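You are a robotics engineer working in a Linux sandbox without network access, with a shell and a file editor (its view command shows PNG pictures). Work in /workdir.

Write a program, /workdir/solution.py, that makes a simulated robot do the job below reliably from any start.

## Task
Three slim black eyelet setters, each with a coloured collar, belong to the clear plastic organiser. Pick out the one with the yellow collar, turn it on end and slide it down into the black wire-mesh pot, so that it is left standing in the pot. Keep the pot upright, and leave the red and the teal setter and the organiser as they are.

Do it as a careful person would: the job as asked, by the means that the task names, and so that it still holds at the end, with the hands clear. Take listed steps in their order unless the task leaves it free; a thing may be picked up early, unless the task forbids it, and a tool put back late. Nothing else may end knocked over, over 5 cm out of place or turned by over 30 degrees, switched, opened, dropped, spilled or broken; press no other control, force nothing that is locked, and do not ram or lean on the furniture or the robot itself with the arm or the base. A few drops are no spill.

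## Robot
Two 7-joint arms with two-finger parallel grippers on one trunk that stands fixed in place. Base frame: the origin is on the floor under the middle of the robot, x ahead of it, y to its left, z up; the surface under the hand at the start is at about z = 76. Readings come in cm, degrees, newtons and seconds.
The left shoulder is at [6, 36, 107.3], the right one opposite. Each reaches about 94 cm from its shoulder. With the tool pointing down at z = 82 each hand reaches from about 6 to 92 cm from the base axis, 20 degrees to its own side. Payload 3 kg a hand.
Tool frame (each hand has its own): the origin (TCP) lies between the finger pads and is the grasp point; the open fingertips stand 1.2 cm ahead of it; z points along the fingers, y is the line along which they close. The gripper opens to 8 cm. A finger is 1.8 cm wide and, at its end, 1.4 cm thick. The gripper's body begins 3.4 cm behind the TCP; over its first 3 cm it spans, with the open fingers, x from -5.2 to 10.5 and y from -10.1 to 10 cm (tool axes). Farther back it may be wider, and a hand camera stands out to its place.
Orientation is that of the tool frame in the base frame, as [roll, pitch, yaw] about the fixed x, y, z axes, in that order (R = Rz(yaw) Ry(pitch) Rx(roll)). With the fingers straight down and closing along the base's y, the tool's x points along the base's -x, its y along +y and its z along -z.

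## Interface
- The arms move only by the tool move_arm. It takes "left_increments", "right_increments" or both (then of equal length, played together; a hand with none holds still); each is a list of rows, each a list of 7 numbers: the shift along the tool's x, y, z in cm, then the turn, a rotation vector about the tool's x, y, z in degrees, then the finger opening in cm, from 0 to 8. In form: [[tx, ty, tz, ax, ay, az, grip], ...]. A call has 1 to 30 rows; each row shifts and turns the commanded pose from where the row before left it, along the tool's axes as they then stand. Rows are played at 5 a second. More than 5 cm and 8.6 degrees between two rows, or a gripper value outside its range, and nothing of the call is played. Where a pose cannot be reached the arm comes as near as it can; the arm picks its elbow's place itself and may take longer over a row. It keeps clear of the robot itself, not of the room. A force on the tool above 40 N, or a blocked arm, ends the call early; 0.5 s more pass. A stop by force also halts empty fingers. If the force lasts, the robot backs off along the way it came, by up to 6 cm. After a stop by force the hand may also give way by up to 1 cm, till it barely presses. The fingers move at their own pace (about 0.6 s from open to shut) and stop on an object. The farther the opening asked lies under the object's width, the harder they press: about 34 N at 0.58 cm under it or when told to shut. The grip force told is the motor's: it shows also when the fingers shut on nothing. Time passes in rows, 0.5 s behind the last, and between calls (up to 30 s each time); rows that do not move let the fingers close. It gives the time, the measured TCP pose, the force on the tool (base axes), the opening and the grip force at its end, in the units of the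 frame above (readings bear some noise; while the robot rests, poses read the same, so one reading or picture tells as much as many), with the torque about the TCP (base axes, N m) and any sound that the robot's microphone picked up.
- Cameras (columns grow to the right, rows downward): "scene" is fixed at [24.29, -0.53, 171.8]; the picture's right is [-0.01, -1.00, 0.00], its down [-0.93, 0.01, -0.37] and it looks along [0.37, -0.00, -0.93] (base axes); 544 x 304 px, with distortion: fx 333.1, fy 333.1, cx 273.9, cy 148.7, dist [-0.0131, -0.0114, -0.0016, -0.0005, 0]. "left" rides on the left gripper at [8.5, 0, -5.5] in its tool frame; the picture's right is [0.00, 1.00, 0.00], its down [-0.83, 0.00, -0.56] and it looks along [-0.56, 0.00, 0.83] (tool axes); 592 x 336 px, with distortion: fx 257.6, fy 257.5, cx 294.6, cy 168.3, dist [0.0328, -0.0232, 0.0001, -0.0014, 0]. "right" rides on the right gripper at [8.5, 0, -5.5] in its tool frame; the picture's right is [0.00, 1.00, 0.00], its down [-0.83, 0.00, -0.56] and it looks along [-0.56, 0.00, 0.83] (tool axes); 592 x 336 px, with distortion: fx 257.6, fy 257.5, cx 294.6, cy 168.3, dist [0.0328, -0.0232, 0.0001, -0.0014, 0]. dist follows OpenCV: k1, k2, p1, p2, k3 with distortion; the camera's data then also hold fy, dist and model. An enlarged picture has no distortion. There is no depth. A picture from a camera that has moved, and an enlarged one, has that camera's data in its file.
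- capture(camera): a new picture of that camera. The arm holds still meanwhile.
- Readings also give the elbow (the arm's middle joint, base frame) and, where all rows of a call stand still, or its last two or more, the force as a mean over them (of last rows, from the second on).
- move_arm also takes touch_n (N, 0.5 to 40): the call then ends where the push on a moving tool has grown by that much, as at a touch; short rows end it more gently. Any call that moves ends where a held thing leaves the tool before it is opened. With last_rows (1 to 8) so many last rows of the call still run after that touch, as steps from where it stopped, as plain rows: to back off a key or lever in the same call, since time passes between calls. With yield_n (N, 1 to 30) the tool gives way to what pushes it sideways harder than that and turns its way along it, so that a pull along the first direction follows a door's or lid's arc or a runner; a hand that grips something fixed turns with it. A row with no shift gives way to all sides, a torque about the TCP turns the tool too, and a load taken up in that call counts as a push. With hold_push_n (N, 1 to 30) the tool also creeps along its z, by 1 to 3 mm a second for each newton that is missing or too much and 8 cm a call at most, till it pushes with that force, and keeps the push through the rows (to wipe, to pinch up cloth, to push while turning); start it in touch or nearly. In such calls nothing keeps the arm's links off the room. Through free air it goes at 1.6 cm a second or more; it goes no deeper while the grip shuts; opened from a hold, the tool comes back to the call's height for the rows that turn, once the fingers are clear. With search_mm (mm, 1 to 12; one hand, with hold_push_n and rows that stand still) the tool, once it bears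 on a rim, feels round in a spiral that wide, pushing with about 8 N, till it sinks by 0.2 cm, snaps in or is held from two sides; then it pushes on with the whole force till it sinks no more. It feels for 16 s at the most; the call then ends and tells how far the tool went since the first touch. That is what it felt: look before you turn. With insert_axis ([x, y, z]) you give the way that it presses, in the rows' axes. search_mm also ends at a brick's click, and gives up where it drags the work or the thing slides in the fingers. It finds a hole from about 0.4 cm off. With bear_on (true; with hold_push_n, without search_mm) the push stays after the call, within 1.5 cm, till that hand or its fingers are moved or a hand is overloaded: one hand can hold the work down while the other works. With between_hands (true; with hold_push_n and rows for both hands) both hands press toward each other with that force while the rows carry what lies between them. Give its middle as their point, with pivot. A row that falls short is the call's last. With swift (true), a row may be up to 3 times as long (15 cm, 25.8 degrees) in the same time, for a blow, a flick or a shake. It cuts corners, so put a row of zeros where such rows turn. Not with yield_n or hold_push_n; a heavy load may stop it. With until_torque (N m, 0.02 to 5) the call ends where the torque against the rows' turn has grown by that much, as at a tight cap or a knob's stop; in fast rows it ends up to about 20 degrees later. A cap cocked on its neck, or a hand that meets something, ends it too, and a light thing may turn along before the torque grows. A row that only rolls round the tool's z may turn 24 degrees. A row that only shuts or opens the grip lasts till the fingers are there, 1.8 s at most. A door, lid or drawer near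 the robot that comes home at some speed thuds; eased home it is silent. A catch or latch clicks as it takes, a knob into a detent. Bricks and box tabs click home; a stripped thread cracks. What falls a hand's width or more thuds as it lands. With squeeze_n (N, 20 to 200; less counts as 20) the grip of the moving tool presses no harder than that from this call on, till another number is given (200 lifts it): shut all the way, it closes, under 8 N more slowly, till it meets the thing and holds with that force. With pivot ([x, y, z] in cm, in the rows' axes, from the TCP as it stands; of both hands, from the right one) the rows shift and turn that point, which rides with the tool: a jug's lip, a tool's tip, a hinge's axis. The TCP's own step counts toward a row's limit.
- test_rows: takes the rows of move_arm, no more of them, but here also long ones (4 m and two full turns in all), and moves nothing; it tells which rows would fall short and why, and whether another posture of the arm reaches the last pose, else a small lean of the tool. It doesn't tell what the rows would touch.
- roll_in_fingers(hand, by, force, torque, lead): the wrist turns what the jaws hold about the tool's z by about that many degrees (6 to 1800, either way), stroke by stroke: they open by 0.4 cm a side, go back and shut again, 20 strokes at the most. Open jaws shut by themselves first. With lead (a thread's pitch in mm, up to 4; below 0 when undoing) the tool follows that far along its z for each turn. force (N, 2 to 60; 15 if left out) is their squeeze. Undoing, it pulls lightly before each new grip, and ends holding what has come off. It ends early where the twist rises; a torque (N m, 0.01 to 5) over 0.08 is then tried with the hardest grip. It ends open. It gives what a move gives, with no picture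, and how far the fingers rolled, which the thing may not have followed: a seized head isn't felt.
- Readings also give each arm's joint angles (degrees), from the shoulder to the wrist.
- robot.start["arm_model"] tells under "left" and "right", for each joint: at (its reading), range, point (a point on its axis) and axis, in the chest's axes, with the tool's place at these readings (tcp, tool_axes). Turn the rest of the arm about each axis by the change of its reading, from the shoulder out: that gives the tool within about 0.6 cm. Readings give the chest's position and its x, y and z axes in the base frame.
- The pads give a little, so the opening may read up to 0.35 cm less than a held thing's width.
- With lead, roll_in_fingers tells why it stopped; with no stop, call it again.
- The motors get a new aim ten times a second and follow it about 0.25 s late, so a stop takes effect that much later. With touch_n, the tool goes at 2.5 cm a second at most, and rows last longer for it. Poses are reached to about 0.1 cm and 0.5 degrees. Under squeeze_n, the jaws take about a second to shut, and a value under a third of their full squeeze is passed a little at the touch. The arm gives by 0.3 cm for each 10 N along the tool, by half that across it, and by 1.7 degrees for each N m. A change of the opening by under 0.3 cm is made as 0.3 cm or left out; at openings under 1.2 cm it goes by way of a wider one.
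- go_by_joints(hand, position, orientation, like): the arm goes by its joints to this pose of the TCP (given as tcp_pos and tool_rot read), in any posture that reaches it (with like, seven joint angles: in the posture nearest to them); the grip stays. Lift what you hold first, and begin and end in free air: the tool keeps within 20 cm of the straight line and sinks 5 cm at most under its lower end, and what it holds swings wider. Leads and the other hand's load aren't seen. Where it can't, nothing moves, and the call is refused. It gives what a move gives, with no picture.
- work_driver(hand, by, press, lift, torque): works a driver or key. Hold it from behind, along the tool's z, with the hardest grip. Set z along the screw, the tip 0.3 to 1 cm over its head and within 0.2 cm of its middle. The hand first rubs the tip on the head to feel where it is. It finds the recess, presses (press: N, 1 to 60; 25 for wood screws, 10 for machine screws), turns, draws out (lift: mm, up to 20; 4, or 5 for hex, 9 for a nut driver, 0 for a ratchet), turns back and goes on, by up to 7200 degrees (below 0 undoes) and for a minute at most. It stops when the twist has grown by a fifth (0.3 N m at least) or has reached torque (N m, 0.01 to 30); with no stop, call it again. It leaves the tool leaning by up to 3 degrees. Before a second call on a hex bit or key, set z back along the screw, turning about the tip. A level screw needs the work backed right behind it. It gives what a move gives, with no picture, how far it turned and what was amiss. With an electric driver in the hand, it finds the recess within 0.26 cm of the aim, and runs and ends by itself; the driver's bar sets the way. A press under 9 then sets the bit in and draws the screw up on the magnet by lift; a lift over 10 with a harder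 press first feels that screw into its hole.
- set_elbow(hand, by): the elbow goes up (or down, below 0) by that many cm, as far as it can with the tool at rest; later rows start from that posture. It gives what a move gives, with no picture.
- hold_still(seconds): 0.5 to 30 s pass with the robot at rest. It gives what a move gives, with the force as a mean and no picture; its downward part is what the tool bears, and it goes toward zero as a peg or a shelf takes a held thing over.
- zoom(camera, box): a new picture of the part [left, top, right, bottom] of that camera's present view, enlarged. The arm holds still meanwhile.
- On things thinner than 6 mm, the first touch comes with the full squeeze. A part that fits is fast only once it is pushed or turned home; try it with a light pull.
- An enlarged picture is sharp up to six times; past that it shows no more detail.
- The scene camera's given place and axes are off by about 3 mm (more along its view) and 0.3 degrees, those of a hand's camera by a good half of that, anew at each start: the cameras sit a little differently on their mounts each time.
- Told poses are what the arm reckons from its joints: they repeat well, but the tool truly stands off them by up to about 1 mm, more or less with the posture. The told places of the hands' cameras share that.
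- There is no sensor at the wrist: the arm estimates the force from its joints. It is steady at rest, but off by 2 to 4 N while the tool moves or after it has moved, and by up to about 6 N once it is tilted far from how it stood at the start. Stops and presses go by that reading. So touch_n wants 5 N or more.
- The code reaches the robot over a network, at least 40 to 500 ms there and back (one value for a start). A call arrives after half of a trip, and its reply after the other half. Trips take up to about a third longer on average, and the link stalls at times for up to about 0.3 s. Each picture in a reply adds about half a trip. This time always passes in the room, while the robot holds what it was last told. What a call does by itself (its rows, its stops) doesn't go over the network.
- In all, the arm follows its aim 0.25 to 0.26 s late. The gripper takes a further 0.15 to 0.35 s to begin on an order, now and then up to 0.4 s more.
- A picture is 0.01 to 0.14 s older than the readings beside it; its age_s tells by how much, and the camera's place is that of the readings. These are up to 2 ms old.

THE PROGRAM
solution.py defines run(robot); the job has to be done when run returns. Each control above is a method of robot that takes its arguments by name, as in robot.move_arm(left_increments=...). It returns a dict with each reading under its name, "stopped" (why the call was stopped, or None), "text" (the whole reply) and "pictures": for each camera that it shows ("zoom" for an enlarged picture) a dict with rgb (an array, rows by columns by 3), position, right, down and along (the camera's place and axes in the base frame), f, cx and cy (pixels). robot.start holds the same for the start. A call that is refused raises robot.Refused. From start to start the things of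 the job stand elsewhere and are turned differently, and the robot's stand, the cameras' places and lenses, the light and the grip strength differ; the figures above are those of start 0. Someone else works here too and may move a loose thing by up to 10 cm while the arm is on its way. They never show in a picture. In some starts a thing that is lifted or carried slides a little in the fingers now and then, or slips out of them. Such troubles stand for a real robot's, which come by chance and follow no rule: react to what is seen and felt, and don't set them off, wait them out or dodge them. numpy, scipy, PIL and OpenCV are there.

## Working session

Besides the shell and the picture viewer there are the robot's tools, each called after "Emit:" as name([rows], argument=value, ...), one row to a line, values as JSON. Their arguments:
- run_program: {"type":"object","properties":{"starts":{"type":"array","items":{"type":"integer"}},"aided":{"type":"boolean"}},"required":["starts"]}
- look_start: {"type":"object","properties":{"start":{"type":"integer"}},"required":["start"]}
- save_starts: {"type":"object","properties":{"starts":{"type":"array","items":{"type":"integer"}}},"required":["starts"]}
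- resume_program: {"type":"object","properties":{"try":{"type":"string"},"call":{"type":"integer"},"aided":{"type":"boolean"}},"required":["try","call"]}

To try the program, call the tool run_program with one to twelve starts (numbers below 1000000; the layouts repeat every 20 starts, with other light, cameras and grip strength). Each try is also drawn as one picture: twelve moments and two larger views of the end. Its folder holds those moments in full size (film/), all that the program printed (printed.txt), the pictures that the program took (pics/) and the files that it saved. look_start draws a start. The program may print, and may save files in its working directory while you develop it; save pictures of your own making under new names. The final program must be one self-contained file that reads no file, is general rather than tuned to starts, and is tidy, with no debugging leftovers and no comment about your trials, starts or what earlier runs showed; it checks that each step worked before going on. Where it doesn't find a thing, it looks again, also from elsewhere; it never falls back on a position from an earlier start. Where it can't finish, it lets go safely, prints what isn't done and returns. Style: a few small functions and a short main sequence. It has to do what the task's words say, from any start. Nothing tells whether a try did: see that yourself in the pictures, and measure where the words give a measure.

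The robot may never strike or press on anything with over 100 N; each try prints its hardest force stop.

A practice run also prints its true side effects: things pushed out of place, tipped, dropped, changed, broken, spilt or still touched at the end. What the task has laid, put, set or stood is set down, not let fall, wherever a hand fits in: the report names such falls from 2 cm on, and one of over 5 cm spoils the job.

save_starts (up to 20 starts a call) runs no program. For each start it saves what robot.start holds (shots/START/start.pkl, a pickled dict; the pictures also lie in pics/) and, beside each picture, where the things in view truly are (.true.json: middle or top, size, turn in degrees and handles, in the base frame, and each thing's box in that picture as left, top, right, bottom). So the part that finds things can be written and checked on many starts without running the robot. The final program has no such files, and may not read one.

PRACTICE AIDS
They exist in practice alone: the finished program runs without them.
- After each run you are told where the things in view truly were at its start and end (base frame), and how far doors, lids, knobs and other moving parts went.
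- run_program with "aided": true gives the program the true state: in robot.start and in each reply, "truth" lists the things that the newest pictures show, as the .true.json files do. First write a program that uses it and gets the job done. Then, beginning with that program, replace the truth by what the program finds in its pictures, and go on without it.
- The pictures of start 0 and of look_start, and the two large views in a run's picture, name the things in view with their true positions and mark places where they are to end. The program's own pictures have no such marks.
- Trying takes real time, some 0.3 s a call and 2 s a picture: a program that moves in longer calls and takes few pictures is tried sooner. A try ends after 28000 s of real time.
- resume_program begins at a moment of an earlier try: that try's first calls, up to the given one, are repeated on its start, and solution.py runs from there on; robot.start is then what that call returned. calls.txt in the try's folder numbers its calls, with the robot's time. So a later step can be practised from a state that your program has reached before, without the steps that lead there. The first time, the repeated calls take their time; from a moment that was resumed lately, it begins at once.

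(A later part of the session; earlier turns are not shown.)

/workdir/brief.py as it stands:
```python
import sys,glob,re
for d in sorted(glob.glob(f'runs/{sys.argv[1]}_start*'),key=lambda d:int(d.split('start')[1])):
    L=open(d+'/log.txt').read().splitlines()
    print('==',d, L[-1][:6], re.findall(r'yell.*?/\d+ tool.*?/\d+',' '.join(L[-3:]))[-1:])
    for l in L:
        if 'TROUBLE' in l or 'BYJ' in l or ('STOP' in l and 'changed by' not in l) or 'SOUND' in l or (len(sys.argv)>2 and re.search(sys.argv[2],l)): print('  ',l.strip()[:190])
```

Emit:
run_program(starts=[9,10,12,13,14,15,16,17,18,19], aided=true)

```text
start 9: the program ran to its end; ended at 195 s after 170 calls; force stops 0; side effects: none; picture: runs/006_start9/film.png
truly, at the start (base frame, cm): yellow eyelet setter middle [81.5, 6.2, 84.0], turned -90.0 degrees; tool pot middle [43.4, -13.8, 80.9], turned 162.0 degrees; gem jar lid middle [62.9, 15.3, 78.2], turned -90.0 degrees; purple gem jar middle [64.2, 15.3, 78.2], turned -90.0 degrees; torn envelope middle [64.7, 21.0, 78.2], turned -90.0 degrees; topaz gem jar middle [66.2, 15.3, 78.2], turned -90.0 degrees; amber gem jar middle [68.2, 15.3, 78.2], turned -90.0 degrees; grey button middle [64.1, 23.4, 77.3], turned -70.0 degrees; green button middle [64.9, 23.2, 77.4], turned -70.0 degrees; maroon button middle [66.0, 23.2, 77.4], turned -70.0 degrees; mauve gem jar middle [70.2, 15.3, 78.2], turned -90.0 degrees; brad box middle [64.9, 21.2, 76.7], turned -90.0 degrees; black button middle [67.1, 23.2, 77.3], turned -70.0 degrees; teal setter grip middle [80.5, 16.5, 83.3], slid to -0.0 (shut 0.0, open 4.0); rose gem jar middle [72.2, 15.3, 78.2], turned -90.0 degrees; letter charm middle [63.3, 11.6, 76.3], turned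 -90.0 degrees
truly, at the end (base frame, cm): yellow eyelet setter middle [45.4, -13.6, 81.0], turned 145.0 degrees; tool pot middle [43.4, -13.8, 80.9], turned 162.0 degrees; yellow setter grip middle [46.3, -13.6, 85.4], slid to -0.0 (shut 0.0, open 4.0); eyelet pot lid middle [64.8, -1.1, 78.8], turned -90.0 degrees; eyelet pot middle [64.6, -1.1, 77.5], turned -90.0 degrees; gold star snap box middle [65.6, 4.5, 77.3], turned -91.0 degrees; pewter flower snap box middle [70.3, -1.2, 77.3], turned -90.0 degrees; ribbon slide middle [65.6, 9.8, 76.3], turned -90.0 degrees; bronze flower snap box middle [73.2, 4.5, 77.3], turned -90.0 degrees; bead organiser middle [70.0, 10.0, 78.7], turned -90.0 degrees; gem jar lid middle [62.8, 15.3, 78.2], turned -90.0 degrees; black star snap box middle [76.2, 4.5, 79.0], turned -90.0 degrees; purple gem jar middle [64.2, 15.3, 78.2], turned -90.0 degrees; moonstone envelope middle [74.8, -1.0, 77.7], turned -91.0 degrees; topaz gem jar middle [66.2, 15.3, 78.2], turned -90.0 degrees; amber gem jar middle [68.2, 15.3, 78.2], turned -90.0 degrees
truly, parts that move: teal setter grip slides from 0 (shut) to 40 (open) mm: -0 at the start, -0 to -0 on the way, -0 at the end; press lever turns from -48 (shut) to 1 (open) degrees: -48 at the start, -48 to -48 on the way, -48 at the end; yellow setter grip slides from 0 (shut) to 40 (open) mm: -0 at the start, -0 to -0 on the way, -0 at the end; organiser lid turns from 0 (shut) to 144 (open) degrees: 144.1 at the start, 144.1 to 145 on the way, 145 at the end; red setter grip slides from 0 (shut) to 40 (open) mm: -0 at the start, -0 to -0 on the way, -0 at the end
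Starting over: the setter slipped out of the fingers
Starting over: the right hand did not get where it was sent
Starting over: the setter slipped out of the fingers
Starting over: the setter slipped out of the fingers
Starting over: it found no way there; nothing moved
Starting over: it found no way there; nothing moved
Not done

start 10: the program ran to its end; ended at 202 s after 164 calls; force stops 0; side effects: none; picture: runs/006_start10/film.png
truly, at the start (base frame, cm): yellow eyelet setter middle [86.5, 6.2, 84.0], turned -90.0 degrees; tool pot middle [57.7, -12.5, 80.9], turned 96.0 degrees; purple gem jar middle [69.2, 15.3, 78.2], turned -90.0 degrees; torn envelope middle [69.7, 21.0, 78.2], turned -90.0 degrees; topaz gem jar middle [71.2, 15.3, 78.2], turned -90.0 degrees; brad box middle [70.0, 21.2, 76.7], turned -90.0 degrees; amber gem jar middle [73.2, 15.3, 78.2], turned -90.0 degrees; maroon button middle [71.0, 23.1, 77.4], turned -70.0 degrees; ribbon slide middle [70.7, 9.8, 76.3], turned -90.0 degrees; gold star snap box middle [70.7, 4.5, 77.3], turned -91.0 degrees; eyelet pot lid middle [69.9, -1.1, 78.8], turned -90.0 degrees; mauve gem jar middle [75.2, 15.3, 78.2], turned -90.0 degrees; bead organiser middle [75.1, 10.0, 78.7], turned -90.0 degrees; eyelet pot middle [69.7, -1.1, 77.5], turned -90.0 degrees; rose gem jar middle [77.2, 15.3, 78.2], turned -90.0 degrees; seed bead bag middle [78.4, 21.2, 78.8], turned -90.0 degrees
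truly, at the end (base frame, cm): yellow eyelet setter middle [86.5, 6.3, 84.0], turned -89.0 degrees; tool pot middle [57.7, -12.5, 80.9], turned 96.0 degrees; black star snap box middle [81.2, 4.5, 79.0], turned -90.0 degrees; bronze flower snap box middle [78.3, 4.5, 77.3], turned -90.0 degrees; yellow setter grip middle [90.2, 6.4, 86.4], slid to -0.0 (shut 0.0, open 4.0); bead organiser middle [75.0, 10.0, 78.7], turned -90.0 degrees; organiser lid middle [90.1, 9.9, 85.3], turned to 144.4 degrees (shut 0.0, open 144.0); beaded wire middle [77.4, 9.9, 76.5], turned -91.0 degrees; moonstone envelope middle [79.9, -1.1, 77.7], turned -90.0 degrees; honey cabochon middle [79.4, 10.2, 76.3], turned -90.0 degrees; pewter flower snap box middle [75.4, -1.2, 77.3], turned -90.0 degrees; tan peg charm middle [79.0, 12.2, 76.3], turned -172.0 degrees; teal setter grip middle [85.5, 16.5, 83.3], slid to -0.0 (shut 0.0, open 4.0); silver eyelet middle [80.1, 12.0, 76.4], turned -90.0 degrees; gold star snap box middle [70.6, 4.5, 77.3], turned -91.0 degrees; eyelet pot lid middle [69.9, -1.1, 78.8], turned -90.0 degrees
truly, parts that move: yellow setter grip slides from 0 (shut) to 40 (open) mm: -0 at the start, -0 to -0 on the way, -0 at the end; organiser lid turns from 0 (shut) to 144 (open) degrees: 144.1 at the start, 144.1 to 144.4 on the way, 144.4 at the end; teal setter grip slides from 0 (shut) to 40 (open) mm: -0 at the start, -0 to -0 on the way, -0 at the end; red setter grip slides from 0 (shut) to 40 (open) mm: -0 at the start, -0 to -0 on the way, -0 at the end
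Starting over: the setter slipped out of the fingers
Starting over: the setter is no longer where it was
Starting over: the setter is no longer where it was
Starting over: it found no way there; nothing moved
Starting over: it found no way there; nothing moved
Starting over: the setter is no longer where it was
Not done

start 12: the program ran to its end; ended at 79 s after 69 calls; force stops 0; side effects: none; picture: runs/006_start12/film.png
truly, at the start (base frame, cm): yellow eyelet setter middle [76.5, 6.2, 84.0], turned -90.0 degrees; tool pot middle [38.9, -10.2, 80.9], turned -95.0 degrees; red setter grip middle [81.0, 20.9, 86.8], slid to -0.0 (shut 0.0, open 4.0); teal eyelet setter middle [79.3, 17.4, 85.8], turned 99.0 degrees; red eyelet setter middle [77.4, 20.9, 84.2], turned -90.0 degrees; teal setter grip middle [75.5, 16.5, 83.3], slid to -0.0 (shut 0.0, open 4.0); organiser lid middle [80.1, 9.9, 85.4], turned to 144.1 degrees (shut 0.0, open 144.0); yellow setter grip middle [80.2, 6.3, 86.5], slid to -0.0 (shut 0.0, open 4.0); seed bead bag middle [68.4, 21.2, 78.8], turned -90.0 degrees; torn envelope middle [59.7, 21.0, 78.2], turned -90.0 degrees; setting mat middle [63.0, -23.5, 76.1], turned -88.0 degrees; mauve gem jar middle [65.2, 15.3, 78.2], turned -90.0 degrees; amber gem jar middle [63.2, 15.3, 78.2], turned -90.0 degrees; rose gem jar middle [67.2, 15.3, 78.2], turned -90.0 degrees; topaz gem jar middle [61.2, 15.3, 78.2], turned -90.0 degrees; maroon button middle [61.0, 23.2, 77.4], turned -70.0 degrees
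truly, at the end (base frame, cm): yellow eyelet setter middle [40.6, -10.1, 81.0], turned -180.0 degrees; tool pot middle [38.9, -10.2, 80.9], turned -95.0 degrees; yellow setter grip middle [41.7, -10.1, 85.3], slid to -0.0 (shut 0.0, open 4.0); torn envelope middle [59.7, 21.0, 78.2], turned -90.0 degrees; eyelet dish middle [65.0, -43.0, 77.2], turned -90.0 degrees; brad box middle [59.9, 21.2, 76.7], turned -90.0 degrees; gem jar lid middle [57.9, 15.3, 78.2], turned -90.0 degrees; setting mat middle [63.0, -23.5, 76.1], turned -88.0 degrees; purple gem jar middle [59.2, 15.3, 78.2], turned -90.0 degrees; press lever middle [70.1, 59.0, 90.2], turned to -48.0 degrees (shut -48.0, open 1.0); topaz gem jar middle [61.2, 15.3, 78.2], turned -90.0 degrees; amber gem jar middle [63.2, 15.3, 78.2], turned -90.0 degrees; seed bead bag middle [68.4, 21.2, 78.8], turned -90.0 degrees; leaf charm packet middle [67.5, 21.1, 76.8], turned -90.0 degrees; mauve gem jar middle [65.2, 15.3, 78.2], turned -90.0 degrees; letter charm middle [58.3, 11.6, 76.3], turned -90.0 degrees
truly, parts that move: red setter grip slides from 0 (shut) to 40 (open) mm: -0 at the start, -0 to -0 on the way, -0 at the end; teal setter grip slides from 0 (shut) to 40 (open) mm: -0 at the start, -0 to -0 on the way, -0 at the end; organiser lid turns from 0 (shut) to 144 (open) degrees: 144.1 at the start, 144.1 to 144.2 on the way, 144.2 at the end; yellow setter grip slides from 0 (shut) to 40 (open) mm: -0 at the start, -0 to -0 on the way, -0 at the end; press lever turns from -48 (shut) to 1 (open) degrees: -48 at the start, -48 to -48 on the way, -48 at the end
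Done: the yellow setter stands in the pot.

start 13: the program ran to its end; ended at 95 s after 69 calls; force stops 0; side effects: none; picture: runs/006_start13/film.png
truly, at the start (base frame, cm): yellow eyelet setter middle [86.5, 6.2, 84.0], turned -90.0 degrees; tool pot middle [50.9, -13.3, 80.9], turned 151.0 degrees; setting mat middle [73.0, -23.5, 76.1], turned -89.0 degrees; gem jar lid middle [67.9, 15.3, 78.2], turned -90.0 degrees; purple gem jar middle [69.2, 15.3, 78.2], turned -90.0 degrees; torn envelope middle [69.7, 21.0, 78.2], turned -90.0 degrees; topaz gem jar middle [71.2, 15.3, 78.2], turned -90.0 degrees; eyelet dish middle [75.0, -43.0, 77.2], turned -90.0 degrees; green button middle [69.9, 23.2, 77.4], turned -70.0 degrees; amber gem jar middle [73.2, 15.3, 78.2], turned -90.0 degrees; maroon button middle [71.0, 23.1, 77.4], turned -70.0 degrees; brad box middle [70.0, 21.2, 76.7], turned -90.0 degrees; mauve gem jar middle [75.2, 15.3, 78.2], turned -90.0 degrees; teal setter grip middle [85.5, 16.5, 83.3], slid to -0.0 (shut 0.0, open 4.0); red eyelet setter middle [87.4, 20.8, 84.2], turned -90.0 degrees; letter charm middle [68.3, 11.6, 76.3], turned -90.0 degrees
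truly, at the end (base frame, cm): yellow eyelet setter middle [52.6, -13.1, 81.0], turned 178.0 degrees; tool pot middle [50.9, -13.3, 80.9], turned 151.0 degrees; yellow setter grip middle [53.7, -12.9, 85.4], slid to -0.0 (shut 0.0, open 4.0); torn envelope middle [69.7, 21.0, 78.2], turned -90.0 degrees; brad box middle [69.9, 21.2, 76.7], turned -90.0 degrees; gem jar lid middle [67.9, 15.3, 78.2], turned -90.0 degrees; eyelet dish middle [75.0, -43.0, 77.2], turned -90.0 degrees; purple gem jar middle [69.2, 15.3, 78.2], turned -90.0 degrees; setting mat middle [73.0, -23.5, 76.1], turned -89.0 degrees; topaz gem jar middle [71.2, 15.3, 78.2], turned -90.0 degrees
truly, parts that move: teal setter grip slides from 0 (shut) to 40 (open) mm: -0 at the start, -0 to -0 on the way, -0 at the end; yellow setter grip slides from 0 (shut) to 40 (open) mm: -0 at the start, -0 to -0 on the way, -0 at the end; organiser lid turns from 0 (shut) to 144 (open) degrees: 144.1 at the start, 144.1 to 144.2 on the way, 144.2 at the end; red setter grip slides from 0 (shut) to 40 (open) mm: -0 at the start, -0 to -0 on the way, -0 at the end
Done: the yellow setter stands in the pot.

start 14: the program ran to its end; ended at 89 s after 66 calls; force stops 0; side effects: none; picture: runs/006_start14/film.png
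truly, at the start (base frame, cm): yellow eyelet setter middle [86.5, 1.2, 84.0], turned -90.0 degrees; tool pot middle [48.7, -20.6, 80.9], turned 165.0 degrees; gem jar lid middle [67.9, 10.3, 78.2], turned -90.0 degrees; purple gem jar middle [69.2, 10.3, 78.2], turned -90.0 degrees; topaz gem jar middle [71.2, 10.3, 78.2], turned -90.0 degrees; torn envelope middle [69.7, 16.0, 78.2], turned -90.0 degrees; amber gem jar middle [73.2, 10.3, 78.2], turned -90.0 degrees; teal setter grip middle [85.5, 11.5, 83.3], slid to -0.0 (shut 0.0, open 4.0); mauve gem jar middle [75.2, 10.3, 78.2], turned -90.0 degrees; teal eyelet setter middle [89.3, 12.4, 85.8], turned 99.0 degrees; red eyelet setter middle [87.4, 15.9, 84.2], turned -90.0 degrees; green button middle [69.9, 18.2, 77.4], turned -70.0 degrees; maroon button middle [71.0, 18.2, 77.4], turned -70.0 degrees; rose gem jar middle [77.2, 10.3, 78.2], turned -90.0 degrees; bead organiser middle [75.1, 5.0, 78.7], turned -90.0 degrees; brad box middle [69.9, 16.2, 76.7], turned -90.0 degrees
truly, at the end (base frame, cm): yellow eyelet setter middle [50.5, -20.6, 81.0], turned -180.0 degrees; tool pot middle [48.7, -20.6, 80.9], turned 165.0 degrees; yellow setter grip middle [51.5, -20.5, 85.4], slid to -0.0 (shut 0.0, open 4.0); setting mat middle [73.0, -28.5, 76.1], turned -88.0 degrees; torn envelope middle [69.7, 16.0, 78.2], turned -90.0 degrees; press lever middle [80.1, 54.0, 90.2], turned to -48.0 degrees (shut -48.0, open 1.0); eyelet dish middle [75.0, -48.0, 77.2], turned -90.0 degrees
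truly, parts that move: teal setter grip slides from 0 (shut) to 40 (open) mm: -0 at the start, -0 to -0 on the way, -0 at the end; press lever turns from -48 (shut) to 1 (open) degrees: -48 at the start, -48 to -48 on the way, -48 at the end; yellow setter grip slides from 0 (shut) to 40 (open) mm: -0 at the start, -0 to -0 on the way, -0 at the end; organiser lid turns from 0 (shut) to 144 (open) degrees: 144.1 at the start, 144.1 to 144.2 on the way, 144.2 at the end; red setter grip slides from 0 (shut) to 40 (open) mm: -0 at the start, -0 to -0 on the way, -0 at the end
Done: the yellow setter stands in the pot.

start 15: the program ran to its end; ended at 115 s after 105 calls; force stops 0; side effects: none; picture: runs/006_start15/film.png
truly, at the start (base frame, cm): yellow eyelet setter middle [81.5, 11.2, 84.0], turned -90.0 degrees; tool pot middle [38.7, 2.4, 80.9], turned 97.0 degrees; setting mat middle [68.0, -18.5, 76.1], turned -89.0 degrees; torn envelope middle [64.7, 26.0, 78.2], turned -90.0 degrees; maroon button middle [66.0, 28.1, 77.4], turned -70.0 degrees; gem jar lid middle [62.9, 20.3, 78.2], turned -90.0 degrees; brad box middle [65.0, 26.2, 76.7], turned -90.0 degrees; purple gem jar middle [64.2, 20.3, 78.2], turned -90.0 degrees; eyelet dish middle [70.0, -38.0, 77.2], turned -90.0 degrees; topaz gem jar middle [66.2, 20.3, 78.2], turned -90.0 degrees; eyelet pot lid middle [64.9, 3.9, 78.8], turned -90.0 degrees; amber gem jar middle [68.2, 20.3, 78.2], turned -90.0 degrees; seed bead bag middle [73.4, 26.2, 78.8], turned -90.0 degrees; mauve gem jar middle [70.2, 20.3, 78.2], turned -90.0 degrees; eyelet pot middle [64.7, 3.9, 77.5], turned -90.0 degrees; leaf charm packet middle [72.5, 26.1, 76.8], turned -90.0 degrees
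truly, at the end (base frame, cm): yellow eyelet setter middle [40.7, 2.3, 81.0], turned -155.0 degrees; tool pot middle [38.7, 2.4, 80.9], turned 97.0 degrees; torn envelope middle [64.7, 26.0, 78.2], turned -90.0 degrees; purple gem jar middle [64.2, 20.3, 78.2], turned -90.0 degrees; eyelet dish middle [70.0, -38.0, 77.2], turned -90.0 degrees; topaz gem jar middle [66.2, 20.3, 78.2], turned -90.0 degrees; yellow setter grip middle [41.6, 2.4, 85.4], slid to -0.0 (shut 0.0, open 4.0); amber gem jar middle [68.2, 20.3, 78.2], turned -90.0 degrees; mauve gem jar middle [70.2, 20.3, 78.2], turned -90.0 degrees; seed bead bag middle [73.4, 26.2, 78.8], turned -90.0 degrees; leaf charm packet middle [72.5, 26.1, 76.8], turned -90.0 degrees; setting mat middle [68.0, -18.5, 76.1], turned -89.0 degrees; ribbon slide middle [65.6, 14.8, 76.3], turned -90.0 degrees; rose gem jar middle [72.2, 20.3, 78.2], turned -90.0 degrees; bead organiser middle [70.0, 15.0, 78.7], turned -90.0 degrees; navy gem jar middle [74.2, 20.2, 78.2], turned -90.0 degrees
truly, parts that move: yellow setter grip slides from 0 (shut) to 40 (open) mm: -0 at the start, -0 to -0 on the way, -0 at the end; organiser lid turns from 0 (shut) to 144 (open) degrees: 144.1 at the start, 144.1 to 144.7 on the way, 144.7 at the end; teal setter grip slides from 0 (shut) to 40 (open) mm: -0 at the start, -0 to -0 on the way, -0 at the end; red setter grip slides from 0 (shut) to 40 (open) mm: -0 at the start, -0 to -0 on the way, -0 at the end
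Starting over: the setter slipped out of the fingers
Done: the yellow setter stands in the pot.

start 16: the program ran to its end; ended at 81 s after 69 calls; force stops 0; side effects: none; picture: runs/006_start16/film.png
truly, at the start (base frame, cm): yellow eyelet setter middle [81.5, 6.2, 84.0], turned -90.0 degrees; tool pot middle [41.3, -17.5, 80.9], turned 50.0 degrees; gem jar lid middle [62.9, 15.3, 78.2], turned -90.0 degrees; purple gem jar middle [64.2, 15.3, 78.2], turned -90.0 degrees; topaz gem jar middle [66.2, 15.3, 78.2], turned -90.0 degrees; torn envelope middle [64.7, 21.0, 78.2], turned -90.0 degrees; teal setter grip middle [80.5, 16.5, 83.3], slid to -0.0 (shut 0.0, open 4.0); amber gem jar middle [68.2, 15.3, 78.2], turned -90.0 degrees; teal eyelet setter middle [84.3, 17.4, 85.8], turned 99.0 degrees; mauve gem jar middle [70.2, 15.3, 78.2], turned -90.0 degrees; red eyelet setter middle [82.4, 20.9, 84.2], turned -90.0 degrees; green button middle [64.9, 23.2, 77.4], turned -70.0 degrees; maroon button middle [66.0, 23.2, 77.4], turned -70.0 degrees; red setter grip middle [86.0, 20.9, 86.8], slid to -0.0 (shut 0.0, open 4.0); letter charm middle [63.3, 11.6, 76.3], turned -90.0 degrees; brad box middle [64.9, 21.2, 76.7], turned -90.0 degrees
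truly, at the end (base frame, cm): yellow eyelet setter middle [42.8, -17.6, 80.9], turned 180.0 degrees; tool pot middle [41.4, -17.5, 80.9], turned 50.0 degrees; yellow setter grip middle [44.1, -17.7, 85.2], slid to -0.0 (shut 0.0, open 4.0); torn envelope middle [64.7, 21.0, 78.2], turned -90.0 degrees; brad box middle [64.9, 21.2, 76.7], turned -90.0 degrees; gem jar lid middle [62.9, 15.3, 78.2], turned -90.0 degrees; eyelet dish middle [70.0, -43.0, 77.2], turned -90.0 degrees; purple gem jar middle [64.2, 15.3, 78.2], turned -90.0 degrees; setting mat middle [68.0, -23.5, 76.1], turned -88.0 degrees; topaz gem jar middle [66.2, 15.3, 78.2], turned -90.0 degrees; amber gem jar middle [68.2, 15.3, 78.2], turned -90.0 degrees; letter charm middle [63.3, 11.6, 76.3], turned -90.0 degrees; seed bead bag middle [73.4, 21.2, 78.8], turned -90.0 degrees; leaf charm packet middle [72.5, 21.1, 76.8], turned -90.0 degrees; mauve gem jar middle [70.2, 15.3, 78.2], turned -90.0 degrees; ribbon slide middle [65.7, 9.8, 76.3], turned -90.0 degrees
truly, parts that move: teal setter grip slides from 0 (shut) to 40 (open) mm: -0 at the start, -0 to -0 on the way, -0 at the end; red setter grip slides from 0 (shut) to 40 (open) mm: -0 at the start, -0 to -0 on the way, -0 at the end; press lever turns from -48 (shut) to 1 (open) degrees: -48 at the start, -48 to -48 on the way, -48 at the end; yellow setter grip slides from 0 (shut) to 40 (open) mm: -0 at the start, -0 to -0 on the way, -0 at the end; organiser lid turns from 0 (shut) to 144 (open) degrees: 144.1 at the start, 144.1 to 144.2 on the way, 144.2 at the end
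Done: the yellow setter stands in the pot.

start 17: the program ran to its end; ended at 76 s after 69 calls; force stops 0; side effects: none; picture: runs/006_start17/film.png
truly, at the start (base frame, cm): yellow eyelet setter middle [81.5, 6.2, 84.0], turned -90.0 degrees; tool pot middle [52.7, -15.5, 80.9], turned -29.0 degrees; gem jar lid middle [62.9, 15.3, 78.2], turned -90.0 degrees; torn envelope middle [64.7, 21.0, 78.2], turned -90.0 degrees; purple gem jar middle [64.2, 15.3, 78.2], turned -90.0 degrees; topaz gem jar middle [66.2, 15.3, 78.2], turned -90.0 degrees; green button middle [64.9, 23.2, 77.4], turned -70.0 degrees; maroon button middle [66.0, 23.2, 77.4], turned -70.0 degrees; brad box middle [64.9, 21.2, 76.7], turned -90.0 degrees; amber gem jar middle [68.2, 15.3, 78.2], turned -90.0 degrees; letter charm middle [63.3, 11.6, 76.3], turned -90.0 degrees; mauve gem jar middle [70.2, 15.3, 78.2], turned -90.0 degrees; ribbon slide middle [65.7, 9.8, 76.3], turned -90.0 degrees; bead organiser middle [70.1, 10.0, 78.7], turned -90.0 degrees; rose gem jar middle [72.2, 15.3, 78.2], turned -90.0 degrees; gold star snap box middle [65.7, 4.5, 77.3], turned -91.0 degrees
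truly, at the end (base frame, cm): yellow eyelet setter middle [54.5, -15.4, 81.0], turned -179.0 degrees; tool pot middle [52.7, -15.5, 80.9], turned -29.0 degrees; yellow setter grip middle [55.6, -15.4, 85.4], slid to -0.0 (shut 0.0, open 4.0); torn envelope middle [64.7, 21.0, 78.2], turned -90.0 degrees; brad box middle [64.9, 21.2, 76.7], turned -90.0 degrees; gem jar lid middle [62.9, 15.3, 78.2], turned -90.0 degrees; eyelet dish middle [70.0, -43.0, 77.2], turned -90.0 degrees; setting mat middle [68.0, -23.5, 76.1], turned -88.0 degrees; purple gem jar middle [64.2, 15.3, 78.2], turned -90.0 degrees; topaz gem jar middle [66.2, 15.3, 78.2], turned -90.0 degrees; press lever middle [75.1, 59.0, 90.2], turned to -48.0 degrees (shut -48.0, open 1.0); amber gem jar middle [68.2, 15.3, 78.2], turned -90.0 degrees; letter charm middle [63.3, 11.6, 76.3], turned -90.0 degrees; seed bead bag middle [73.4, 21.2, 78.8], turned -90.0 degrees; leaf charm packet middle [72.5, 21.1, 76.8], turned -90.0 degrees; mauve gem jar middle [70.2, 15.3, 78.2], turned -90.0 degrees
truly, parts that move: press lever turns from -48 (shut) to 1 (open) degrees: -48 at the start, -48 to -48 on the way, -48 at the end; yellow setter grip slides from 0 (shut) to 40 (open) mm: -0 at the start, -0 to -0 on the way, -0 at the end; organiser lid turns from 0 (shut) to 144 (open) degrees: 144.1 at the start, 144.1 to 144.2 on the way, 144.2 at the end; teal setter grip slides from 0 (shut) to 40 (open) mm: -0 at the start, -0 to -0 on the way, -0 at the end; red setter grip slides from 0 (shut) to 40 (open) mm: -0 at the start, -0 to -0 on the way, -0 at the end
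Done: the yellow setter stands in the pot.

start 18: the program ran to its end; ended at 235 s after 195 calls; force stops 0; side effects: none; picture: runs/006_start18/film.png
truly, at the start (base frame, cm): yellow eyelet setter middle [81.5, 6.2, 84.0], turned -90.0 degrees; tool pot middle [38.3, -3.9, 80.9], turned -169.0 degrees; torn envelope middle [64.7, 21.0, 78.2], turned -90.0 degrees; red eyelet setter middle [82.4, 20.8, 84.2], turned -90.0 degrees; maroon button middle [66.0, 23.1, 77.4], turned -70.0 degrees; green button middle [64.9, 23.2, 77.4], turned -70.0 degrees; grey button middle [64.1, 23.3, 77.3], turned -70.0 degrees; red setter grip middle [86.0, 20.9, 86.8], slid to -0.0 (shut 0.0, open 4.0); black button middle [67.1, 23.1, 77.3], turned -70.0 degrees; teal setter grip middle [80.5, 16.5, 83.3], slid to -0.0 (shut 0.0, open 4.0); teal eyelet setter middle [84.3, 17.3, 85.8], turned 99.0 degrees; gem jar lid middle [62.9, 15.3, 78.2], turned -90.0 degrees; purple gem jar middle [64.2, 15.3, 78.2], turned -90.0 degrees; topaz gem jar middle [66.2, 15.3, 78.2], turned -90.0 degrees; brad box middle [65.0, 21.2, 76.7], turned -90.0 degrees; amber gem jar middle [68.2, 15.3, 78.2], turned -90.0 degrees
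truly, at the end (base frame, cm): yellow eyelet setter middle [41.4, -4.1, 81.2], turned 157.0 degrees; tool pot middle [38.5, -3.9, 80.9], turned -169.0 degrees; seed bead bag middle [73.4, 21.3, 78.8], turned -91.0 degrees; leaf charm packet middle [72.4, 21.1, 76.8], turned -90.0 degrees; torn envelope middle [64.7, 21.0, 78.2], turned -90.0 degrees; red eyelet setter middle [82.3, 20.8, 84.1], turned -90.0 degrees; brad box middle [64.9, 21.2, 76.7], turned -90.0 degrees; mauve gem jar middle [70.2, 15.3, 78.2], turned -90.0 degrees; rose gem jar middle [72.2, 15.3, 78.2], turned -90.0 degrees; teal setter grip middle [80.5, 16.4, 83.3], slid to -0.0 (shut 0.0, open 4.0); amber gem jar middle [68.2, 15.3, 78.2], turned -90.0 degrees; navy gem jar middle [74.2, 15.2, 78.2], turned -90.0 degrees; topaz gem jar middle [66.2, 15.3, 78.2], turned -90.0 degrees; dark bead bag middle [76.4, 15.5, 78.4], turned -90.0 degrees; teal eyelet setter middle [84.3, 17.3, 85.7], turned 99.0 degrees; red setter grip middle [86.0, 20.9, 86.7], slid to -0.0 (shut 0.0, open 4.0)
truly, parts that move: red setter grip slides from 0 (shut) to 40 (open) mm: -0 at the start, -0 to -0 on the way, -0 at the end; teal setter grip slides from 0 (shut) to 40 (open) mm: -0 at the start, -0 to -0 on the way, -0 at the end; press lever turns from -48 (shut) to 1 (open) degrees: -48 at the start, -48 to -48 on the way, -48 at the end; yellow setter grip slides from 0 (shut) to 40 (open) mm: -0 at the start, -0 to -0 on the way, -0 at the end; organiser lid turns from 0 (shut) to 144 (open) degrees: 144.1 at the start, 144.1 to 144.8 on the way, 144.8 at the end
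Starting over: the setter slipped out of the fingers
Starting over: the setter is no longer where it was
Starting over: the setter is no longer where it was
Starting over: the setter is no longer where it was
Starting over: the setter is no longer where it was
Starting over: the setter is no longer where it was
Not done

start 19: the program ran to its end; ended at 239 s after 195 calls; force stops 0; side effects: none; picture: runs/006_start19/film.png
truly, at the start (base frame, cm): yellow eyelet setter middle [76.5, 6.2, 84.0], turned -90.0 degrees; tool pot middle [44.3, -21.0, 80.9], turned -104.0 degrees; teal eyelet setter middle [79.3, 17.4, 85.8], turned 99.0 degrees; yellow setter grip middle [80.2, 6.3, 86.5], slid to -0.0 (shut 0.0, open 4.0); red setter grip middle [81.0, 20.9, 86.8], slid to -0.0 (shut 0.0, open 4.0); organiser lid middle [80.1, 9.9, 85.4], turned to 144.1 degrees (shut 0.0, open 144.0); teal setter grip middle [75.5, 16.5, 83.3], slid to -0.0 (shut 0.0, open 4.0); red eyelet setter middle [77.4, 20.9, 84.2], turned -90.0 degrees; amber gem jar middle [63.2, 15.3, 78.2], turned -90.0 degrees; mauve gem jar middle [65.2, 15.3, 78.2], turned -90.0 degrees; topaz gem jar middle [61.2, 15.3, 78.2], turned -90.0 degrees; rose gem jar middle [67.2, 15.3, 78.2], turned -90.0 degrees; purple gem jar middle [59.2, 15.3, 78.2], turned -90.0 degrees; navy gem jar middle [69.2, 15.3, 78.2], turned -90.0 degrees; bead organiser middle [65.1, 10.0, 78.7], turned -90.0 degrees; gem jar lid middle [57.9, 15.3, 78.2], turned -90.0 degrees
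truly, at the end (base frame, cm): yellow eyelet setter middle [46.9, -22.0, 81.2], turned -124.0 degrees; tool pot middle [44.2, -21.0, 80.9], turned -104.0 degrees; seed bead bag middle [68.4, 21.2, 78.8], turned -90.0 degrees; leaf charm packet middle [67.5, 21.1, 76.8], turned -90.0 degrees; torn envelope middle [59.7, 21.0, 78.2], turned -90.0 degrees; brad box middle [59.9, 21.2, 76.7], turned -90.0 degrees; red eyelet setter middle [77.4, 20.9, 84.2], turned -90.0 degrees; mauve gem jar middle [65.2, 15.3, 78.2], turned -90.0 degrees; rose gem jar middle [67.2, 15.3, 78.2], turned -90.0 degrees; amber gem jar middle [63.2, 15.3, 78.2], turned -90.0 degrees; navy gem jar middle [69.2, 15.3, 78.2], turned -90.0 degrees; teal setter grip middle [75.5, 16.5, 83.3], slid to -0.0 (shut 0.0, open 4.0); dark bead bag middle [71.4, 15.6, 78.4], turned -90.0 degrees; red setter grip middle [81.0, 20.9, 86.8], slid to -0.0 (shut 0.0, open 4.0); teal eyelet setter middle [79.3, 17.4, 85.8], turned 99.0 degrees; bead organiser middle [65.0, 10.0, 78.7], turned -90.0 degrees
truly, parts that move: yellow setter grip slides from 0 (shut) to 40 (open) mm: -0 at the start, -0 to -0 on the way, -0 at the end; red setter grip slides from 0 (shut) to 40 (open) mm: -0 at the start, -0 to -0 on the way, -0 at the end; organiser lid turns from 0 (shut) to 144 (open) degrees: 144.1 at the start, 144.1 to 144.3 on the way, 144.3 at the end; teal setter grip slides from 0 (shut) to 40 (open) mm: -0 at the start, -0 to -0 on the way, -0 at the end; press lever turns from -48 (shut) to 1 (open) degrees: -48 at the start, -48 to -48 on the way, -48 at the end
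Starting over: the setter slipped out of the fingers
Starting over: the setter is no longer where it was
Starting over: the setter is no longer where it was
Starting over: the setter is no longer where it was
Starting over: the setter is no longer where it was
Starting over: the setter is no longer where it was
Not done
```

```bash
cd /workdir && python brief.py 006 'held' | cut -c1-175; echo; grep -v look runs/006_start9/log.txt | sed 's/tool\[.*\/0//' | cut -c1-150 | sed -n '12,200p' | grep -v 'r move \[\(3[56]\|4[34]\)' | head -70
```

```text
== runs/006_start9        ['yell[45.4, -13.6, 81.0] 145.0/12 tool[43.4, -13.8, 80.9] 162.0/0']
   37.9 l move [81.7, 6.6, 91.1] err 5.90 0.1 w 0.0 yell[81.7, 6.6, 84.1] -106.0/57 tool[43.4, -13.8, 80.9] 162.0/0 lid 144.6 STOP stopped in row 5 (left hand): the held thing
   TROUBLE the setter slipped out of the fingers
   85.2 r move [47.9, -5.9, 100.2] err 0.18 0.5 w 4.41 yell[52.0, 10.4, 76.7] -180.0/90 tool[43.4, -13.8, 80.9] 162.0/0 STOP stopped in row 11 (left hand): the held thing left
   TROUBLE the right hand did not get where it was sent
   TROUBLE the setter slipped out of the fingers
   held [5.16, 0.8, 1.6, 0.11] mid [52.1, 6.3, 97.0] ax [-0.0, -0.73, 0.68] score 1.92 ERR ax -0.02 lat 0.22
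   held [11.64, -0.02, -0.01, -0.05] mid [44.2, -13.6, 93.6] ax [0.09, -0.0, 1.0] score 1.08 ERR ax -0.24 lat 0.16
   159.2 r move [45.1, -13.4, 93.0] err 3.08 0.6 w 0.0 yell[45.4, -13.6, 81.0] 145.0/12 tool[43.4, -13.8, 80.9] 162.0/0 STOP stopped in row 16 (right hand): the held thing lef
   TROUBLE the setter slipped out of the fingers
   TROUBLE it found no way there; nothing moved
   TROUBLE it found no way there; nothing moved
== runs/006_start10        ['yell[86.5, 6.3, 84.0] -89.0/57 tool[57.7, -12.5, 80.9] 96.0/0']
   38.1 l move [86.6, 6.1, 90.1] err 6.90 0.0 w 0.0 yell[86.5, 6.3, 84.0] -89.0/57 tool[57.7, -12.5, 80.9] 96.0/0 lid 144.4 STOP stopped in row 4 (left hand): the held thing l
   TROUBLE the setter slipped out of the fingers
   TROUBLE the setter is no longer where it was
   TROUBLE the setter is no longer where it was
   TROUBLE it found no way there; nothing moved
   TROUBLE it found no way there; nothing moved
   TROUBLE the setter is no longer where it was
== runs/006_start12  79.1  ['yell[40.6, -10.1, 81.0] -180.0/14 tool[38.9, -10.2, 80.9] -95.0/0']
   held [5.16, 0.57, 1.44, -0.02] mid [51.9, 6.4, 97.3] ax [-0.01, -0.7, 0.72] score 1.88 ERR ax -0.04 lat 0.04
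   held [11.34, 0.04, -0.01, 0.12] mid [40.1, -9.9, 93.8] ax [0.08, -0.0, 1.0] score 1.12 ERR ax 0.15 lat 0.16
== runs/006_start13  95.2  ['yell[52.6, -13.1, 81.0] 178.0/13 tool[50.9, -13.3, 80.9] 151.0/0']
   held [5.1, 0.55, 1.43, -0.17] mid [51.8, 6.3, 97.3] ax [-0.0, -0.69, 0.72] score 1.80 ERR ax 0.25 lat 0.21
   held [11.5, 0.07, -0.01, 0.11] mid [51.9, -13.2, 93.7] ax [0.09, 0.0, 1.0] score 1.04 ERR ax 0.08 lat 0.14
== runs/006_start14  88.8  ['yell[50.5, -20.6, 81.0] -180.0/13 tool[48.7, -20.6, 80.9] 165.0/0']
   held [4.81, 0.55, 1.43, 0.19] mid [52.3, 6.0, 97.4] ax [-0.0, -0.69, 0.73] score 1.88 ERR ax 0.21 lat 0.17
   held [11.43, 0.01, 0.01, 0.15] mid [49.7, -20.4, 93.7] ax [0.11, -0.0, 0.99] score 1.11 ERR ax 0.13 lat 0.29
== runs/006_start15 115.0  ['yell[40.7, 2.3, 81.0] -155.0/12 tool[38.7, 2.4, 80.9] 97.0/0']
   34.4 l move [81.6, 11.2, 93.2] err 3.82 0.2 w 0.0 yell[81.5, 11.0, 84.0] -70.0/57 tool[38.7, 2.4, 80.9] 97.0/0 lid 144.5 STOP stopped in row 7 (left hand): the held thing l
   TROUBLE the setter slipped out of the fingers
   held [4.7, 0.7, 1.44, -0.29] mid [51.7, 5.9, 97.5] ax [-0.0, -0.69, 0.72] score 1.72 ERR ax 0.30 lat 0.28
   held [11.54, -0.0, 0.03, 0.0] mid [39.4, 2.2, 93.7] ax [0.13, 0.0, 0.99] score 1.28 ERR ax 0.07 lat 0.29
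== runs/006_start16  80.9  ['yell[42.8, -17.6, 80.9] 180.0/17 tool[41.4, -17.5, 80.9] 50.0/0']
   held [5.36, 0.56, 1.43, 0.04] mid [52.0, 6.4, 97.1] ax [-0.0, -0.69, 0.73] score 1.74 ERR ax -0.27 lat 0.11
   held [11.41, 0.09, 0.0, 0.02] mid [42.2, -17.4, 93.8] ax [0.09, 0.01, 1.0] score 1.05 ERR ax -0.26 lat 0.07
== runs/006_start17  76.5  ['yell[54.5, -15.4, 81.0] -179.0/13 tool[52.7, -15.5, 80.9] -29.0/0']
   held [4.82, 0.99, 1.45, -0.14] mid [51.9, 5.8, 97.2] ax [-0.0, -0.7, 0.71] score 1.55 ERR ax 0.06 lat 0.17
   held [11.4, 0.05, 0.01, -0.07] mid [53.3, -15.8, 93.8] ax [0.11, 0.0, 0.99] score 1.00 ERR ax 0.05 lat 0.26
== runs/006_start18        ['yell[41.4, -4.1, 81.2] 157.0/1 tool[38.5, -3.9, 80.9] -169.0/0']
   held [5.13, 0.38, 1.45, -0.35] mid [51.7, 6.5, 97.4] ax [-0.0, -0.7, 0.71] score 1.80 ERR ax 0.10 lat 0.38
   held [11.31, 0.07, 0.01, 0.15] mid [39.2, -3.2, 93.8] ax [0.11, -0.0, 0.99] score 1.13 ERR ax 0.08 lat 0.42
   68.0 r move [39.7, -3.7, 91.2] err 1.61 0.4 w 0.0 yell[41.3, -4.1, 81.2] 157.0/2 tool[38.5, -3.9, 80.9] -169.0/0 STOP stopped in row 19 (right hand): the held thing left th
   TROUBLE the setter slipped out of the fingers
   TROUBLE the setter is no longer where it was
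   TROUBLE the setter is no longer where it was
   TROUBLE the setter is no longer where it was
   TROUBLE the setter is no longer where it was
   TROUBLE the setter is no longer where it was
== runs/006_start19        ['yell[46.9, -22.0, 81.2] -124.0/2 tool[44.2, -21.0, 80.9] -104.0/0']
   held [4.52, 0.54, 1.42, -0.24] mid [51.7, 5.9, 97.8] ax [-0.0, -0.68, 0.74] score 1.85 ERR ax 0.41 lat 0.32
   held [10.74, 0.06, 0.01, -0.3] mid [45.1, -21.5, 94.5] ax [0.11, -0.0, 0.99] score 0.18 ERR ax 10.04 lat 1.86
   66.5 r move [45.8, -21.1, 100.3] err 0.59 0.8 w 0.0 yell[46.9, -22.0, 81.2] -124.0/2 tool[44.2, -21.0, 80.9] -104.0/0 STOP stopped in row 1 (right hand): the held thing lef
   TROUBLE the setter slipped out of the fingers
   TROUBLE the setter is no longer where it was
   TROUBLE the setter is no longer where it was
   TROUBLE the setter is no longer where it was
   TROUBLE the setter is no longer where it was
   TROUBLE the setter is no longer where it was

 28.7 l move [78.2, 6.2, 91.8] err 0.06 0.5 w 8.0 yell[81.5, 6.2, 84.0] -90.0/57  lid 144.1
      inspect [0.78, 0.66, 0.75] mid [81.8, 6.5, 84.0] ax [0.85, 0.02, 0.53] score 0.73 ERR ax 0.23 lat 0.33
 31.2 l move [79.9, 6.5, 88.3] err 0.09 0.3 w 2.99 yell[81.5, 6.2, 84.0] -90.0/57  lid 144.1
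 34.2 l move [81.8, 6.5, 84.8] err 0.10 0.3 w 2.99 yell[81.5, 6.2, 84.0] -90.0/57  lid 144.1
 36.4 l fingers [81.8, 6.6, 84.8] w 0.9 yell[81.5, 6.4, 84.0] -90.0/57  lid 144.2
 37.9 l move [81.7, 6.6, 91.1] err 5.90 0.1 w 0.0 yell[81.7, 6.6, 84.1] -106.0/57  lid 144.6 STOP stopped in row 5 (left hand): the held thing left th
      TROUBLE the setter slipped out of the fingers
 40.0 l move [81.8, 6.6, 101.0] err 0.06 0.1 w 0.0 yell[81.7, 6.6, 84.1] -106.0/57  lid 144.6
 44.2 l move [44.0, 36.0, 106.0] err 0.06 0.5 w 0.0 yell[81.7, 6.6, 84.1] -107.0/57 
      pot?  pot [43.3, -13.5] score 1.02 ERR 0.32
 55.4 l move [58.0, 14.1, 105.8] err 0.20 0.5 w 0.0 yell[81.7, 6.6, 84.1] -107.0/57 
 57.6 l move [58.1, -2.0, 106.0] err 0.08 0.2 w 0.0 yell[81.7, 6.6, 84.1] -107.0/57 
      setter?  mid [81.8, 6.7, 84.0] ax [0.86, 0.01, 0.5] score 0.51 ERR ax 0.08 lat 0.20
 61.4 l move [75.3, 6.6, 99.5] err 0.12 0.2 w 0.0 yell[81.7, 6.6, 84.1] -107.0/57  lid 144.7
 63.5 l move [77.2, 11.7, 94.8] err 0.09 0.3 w 0.0 yell[81.7, 6.6, 84.1] -107.0/57  lid 144.7
 66.7 l move [77.2, 1.8, 94.9] err 0.15 0.2 w 0.0 yell[81.7, 6.6, 84.1] -107.0/57  lid 144.8
 69.0 l move [78.5, 6.8, 92.0] err 0.09 0.4 w 0.0 yell[81.7, 6.6, 84.1] -107.0/57  lid 144.8
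      inspect [0.79, 0.65, 0.65] mid [82.0, 6.9, 84.0] ax [0.85, -0.0, 0.52] score 0.70 ERR ax 0.18 lat 0.37
 70.9 l move [80.2, 6.8, 88.5] err 0.14 0.4 w 2.99 yell[81.7, 6.6, 84.1] -107.0/57  lid 144.8
 73.9 l move [81.8, 6.9, 84.7] err 0.10 0.2 w 2.99 yell[81.7, 6.6, 84.1] -108.0/57  lid 144.8
 75.4 l fingers [81.8, 6.9, 84.7] w 0.9 yell[81.6, 6.8, 84.1] -108.0/57  lid 144.9
 77.9 l move [81.9, 6.9, 97.0] err 0.02 0.1 w 0.9 yell[81.7, 6.8, 96.4] -108.0/57  lid 145.0
 81.9 l move [52.0, 6.4, 98.2] err 0.12 0.3 w 0.9 yell[52.0, 6.5, 97.5] 158.0/46 
 85.2 r move [47.9, -5.9, 100.2] err 0.18 0.5 w 4.41 yell[52.0, 10.4, 76.7] -180.0/90  STOP stopped in row 11 (left hand): the held thing left the too
      TROUBLE the right hand did not get where it was sent
 89.4 l move [52.0, 6.5, 101.0] err 0.05 0.2 w 0.0 yell[52.0, 10.4, 76.7] -180.0/90 
      TROUBLE the setter slipped out of the fingers
 93.7 l move [44.0, 36.1, 106.0] err 0.07 0.3 w 0.0 yell[52.0, 10.4, 76.7] -180.0/90 
      pot?  pot [43.3, -13.5] score 1.02 ERR 0.31
105.0 l move [58.1, 13.9, 105.9] err 0.16 0.2 w 0.0 yell[52.0, 10.4, 76.7] -180.0/90 
107.2 l move [58.0, -1.9, 106.0] err 0.09 0.4 w 0.0 yell[52.0, 10.4, 76.7] -180.0/90 
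      setter?  mid [52.3, 10.5, 76.9] ax [-0.0, -1.0, -0.01] score 0.47 ERR ax -0.06 lat 0.35
112.7 l move [52.3, 9.8, 93.6] err 0.10 0.5 w 0.0 yell[52.0, 10.4, 76.7] -180.0/90 
114.7 l move [57.1, 10.0, 88.6] err 0.10 0.2 w 0.0 yell[52.0, 10.4, 76.7] -180.0/90 
117.7 l move [47.4, 9.9, 88.5] err 0.10 0.3 w 0.0 yell[52.0, 10.4, 76.7] -180.0/90 
119.9 l move [52.2, 10.0, 85.6] err 0.09 0.2 w 0.0 yell[52.0, 10.4, 76.7] -180.0/90 
      inspect [0.53, 0.41, 0.42] mid [52.5, 10.3, 76.7] ax [0.08, -1.0, 0.03] score 0.45 ERR ax 0.14 lat 0.50
122.4 l move [52.6, 10.1, 81.4] err 0.13 0.3 w 2.99 yell[52.0, 10.4, 76.7] -180.0/90 
125.7 l move [52.5, 9.9, 77.6] err 0.29 0.6 w 2.99 yell[52.0, 10.4, 76.7] -180.0/90  STOP stopped in row 12 (left hand): the force on the tool changed
127.2 l fingers [52.6, 9.9, 77.7] w 0.87 yell[52.5, 10.4, 76.7] -175.0/90 
130.4 l move [52.7, 9.9, 96.9] err 0.13 0.5 w 0.87 yell[52.6, 10.4, 95.9] -175.0/90 
132.8 l move [52.0, 6.4, 98.0] err 0.08 0.4 w 0.87 yell[51.9, 6.1, 96.8] 157.0/47 
135.8 r move [48.0, -5.8, 100.2] err 0.15 0.4 w 4.41 yell[52.0, 6.1, 96.9] 158.0/47 
      held [5.16, 0.8, 1.6, 0.11] mid [52.1, 6.3, 97.0] ax [-0.0, -0.73, 0.68] score 1.92 ERR ax -0.02 lat 0.22
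139.6 r move [52.0, -2.3, 105.1] err 0.04 0.2 w 4.41 yell[52.0, 6.1, 96.9] 158.0/47 
142.7 r move [52.0, 1.4, 101.6] err 0.07 0.2 w 4.41 yell[52.0, 6.1, 96.9] 158.0/47 
144.7 r fingers [52.0, 1.3, 101.6] w 1.3 yell[52.0, 6.1, 96.9] 157.0/45 
146.1 l fingers [52.0, 6.5, 98.0] w 3.97 yell[52.0, 6.2, 96.9] 157.0/46 
147.8 l move [52.0, 12.0, 103.7] err 0.08 0.0 w 3.97 yell[52.0, 6.2, 96.9] 157.0/46 
152.2 l move [43.9, 36.0, 106.0] err 0.12 0.4 w 3.97 yell[52.0, 6.2, 96.9] 157.0/46 
      held [11.64, -0.02, -0.01, -0.05] mid [44.2, -13.6, 93.6] ax [0.09, -0.0, 1.0] score 1.08 ERR ax -0.24 lat 0.16
      over  pot [43.6, -13.6] score 0.80 ERR 0.28
159.2 r move [45.1, -13.4, 93.0] err 3.08 0.6 w 0.0 yell[45.4, -13.6, 81.0] 145.0/12  STOP stopped in row 16 (right hand): the held thing left the too
      TROUBLE the setter slipped out of the fingers
161.1 r move [45.1, -13.4, 100.9] err 0.07 0.1 w 0.0 yell[45.4, -13.6, 81.0] 145.0/12 
      pot?  pot [43.2, -13.5] score 0.98 ERR 0.36
171.8 l move [58.0, 14.0, 106.0] err 0.03 0.1 w 3.97 yell[45.4, -13.6, 81.0] 145.0/12 
174.1 l move [58.0, -2.0, 106.0] err 0.09 0.4 w 3.97 yell[45.4, -13.6, 81.0] 145.0/12 
      setter?  mid [68.7, 21.9, 77.7] ax [-0.48, -0.4, 0.78] score 0.31 ERR ax -27.84 lat 32.21
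      TROUBLE it found no way there; nothing moved
179.4 l move [44.0, 36.0, 106.0] err 0.06 0.4 w 3.97 yell[45.4, -13.6, 81.0] 145.0/12 
      pot?  pot [43.3, -13.5] score 0.97 ERR 0.30
190.8 l move [58.0, 13.9, 105.9] err 0.14 0.4 w 3.97 yell[45.4, -13.6, 81.0] 145.0/12 
193.1 l move [57.9, -2.0, 105.9] err 0.14 0.3 w 3.97 yell[45.4, -13.6, 81.0] 145.0/12 
      setter?  mid [69.2, 22.0, 77.0] ax [-0.49, -0.41, 0.77] score 0.35 ERR ax -29.38 lat 31.43
      TROUBLE it found no way there; nothing moved
```

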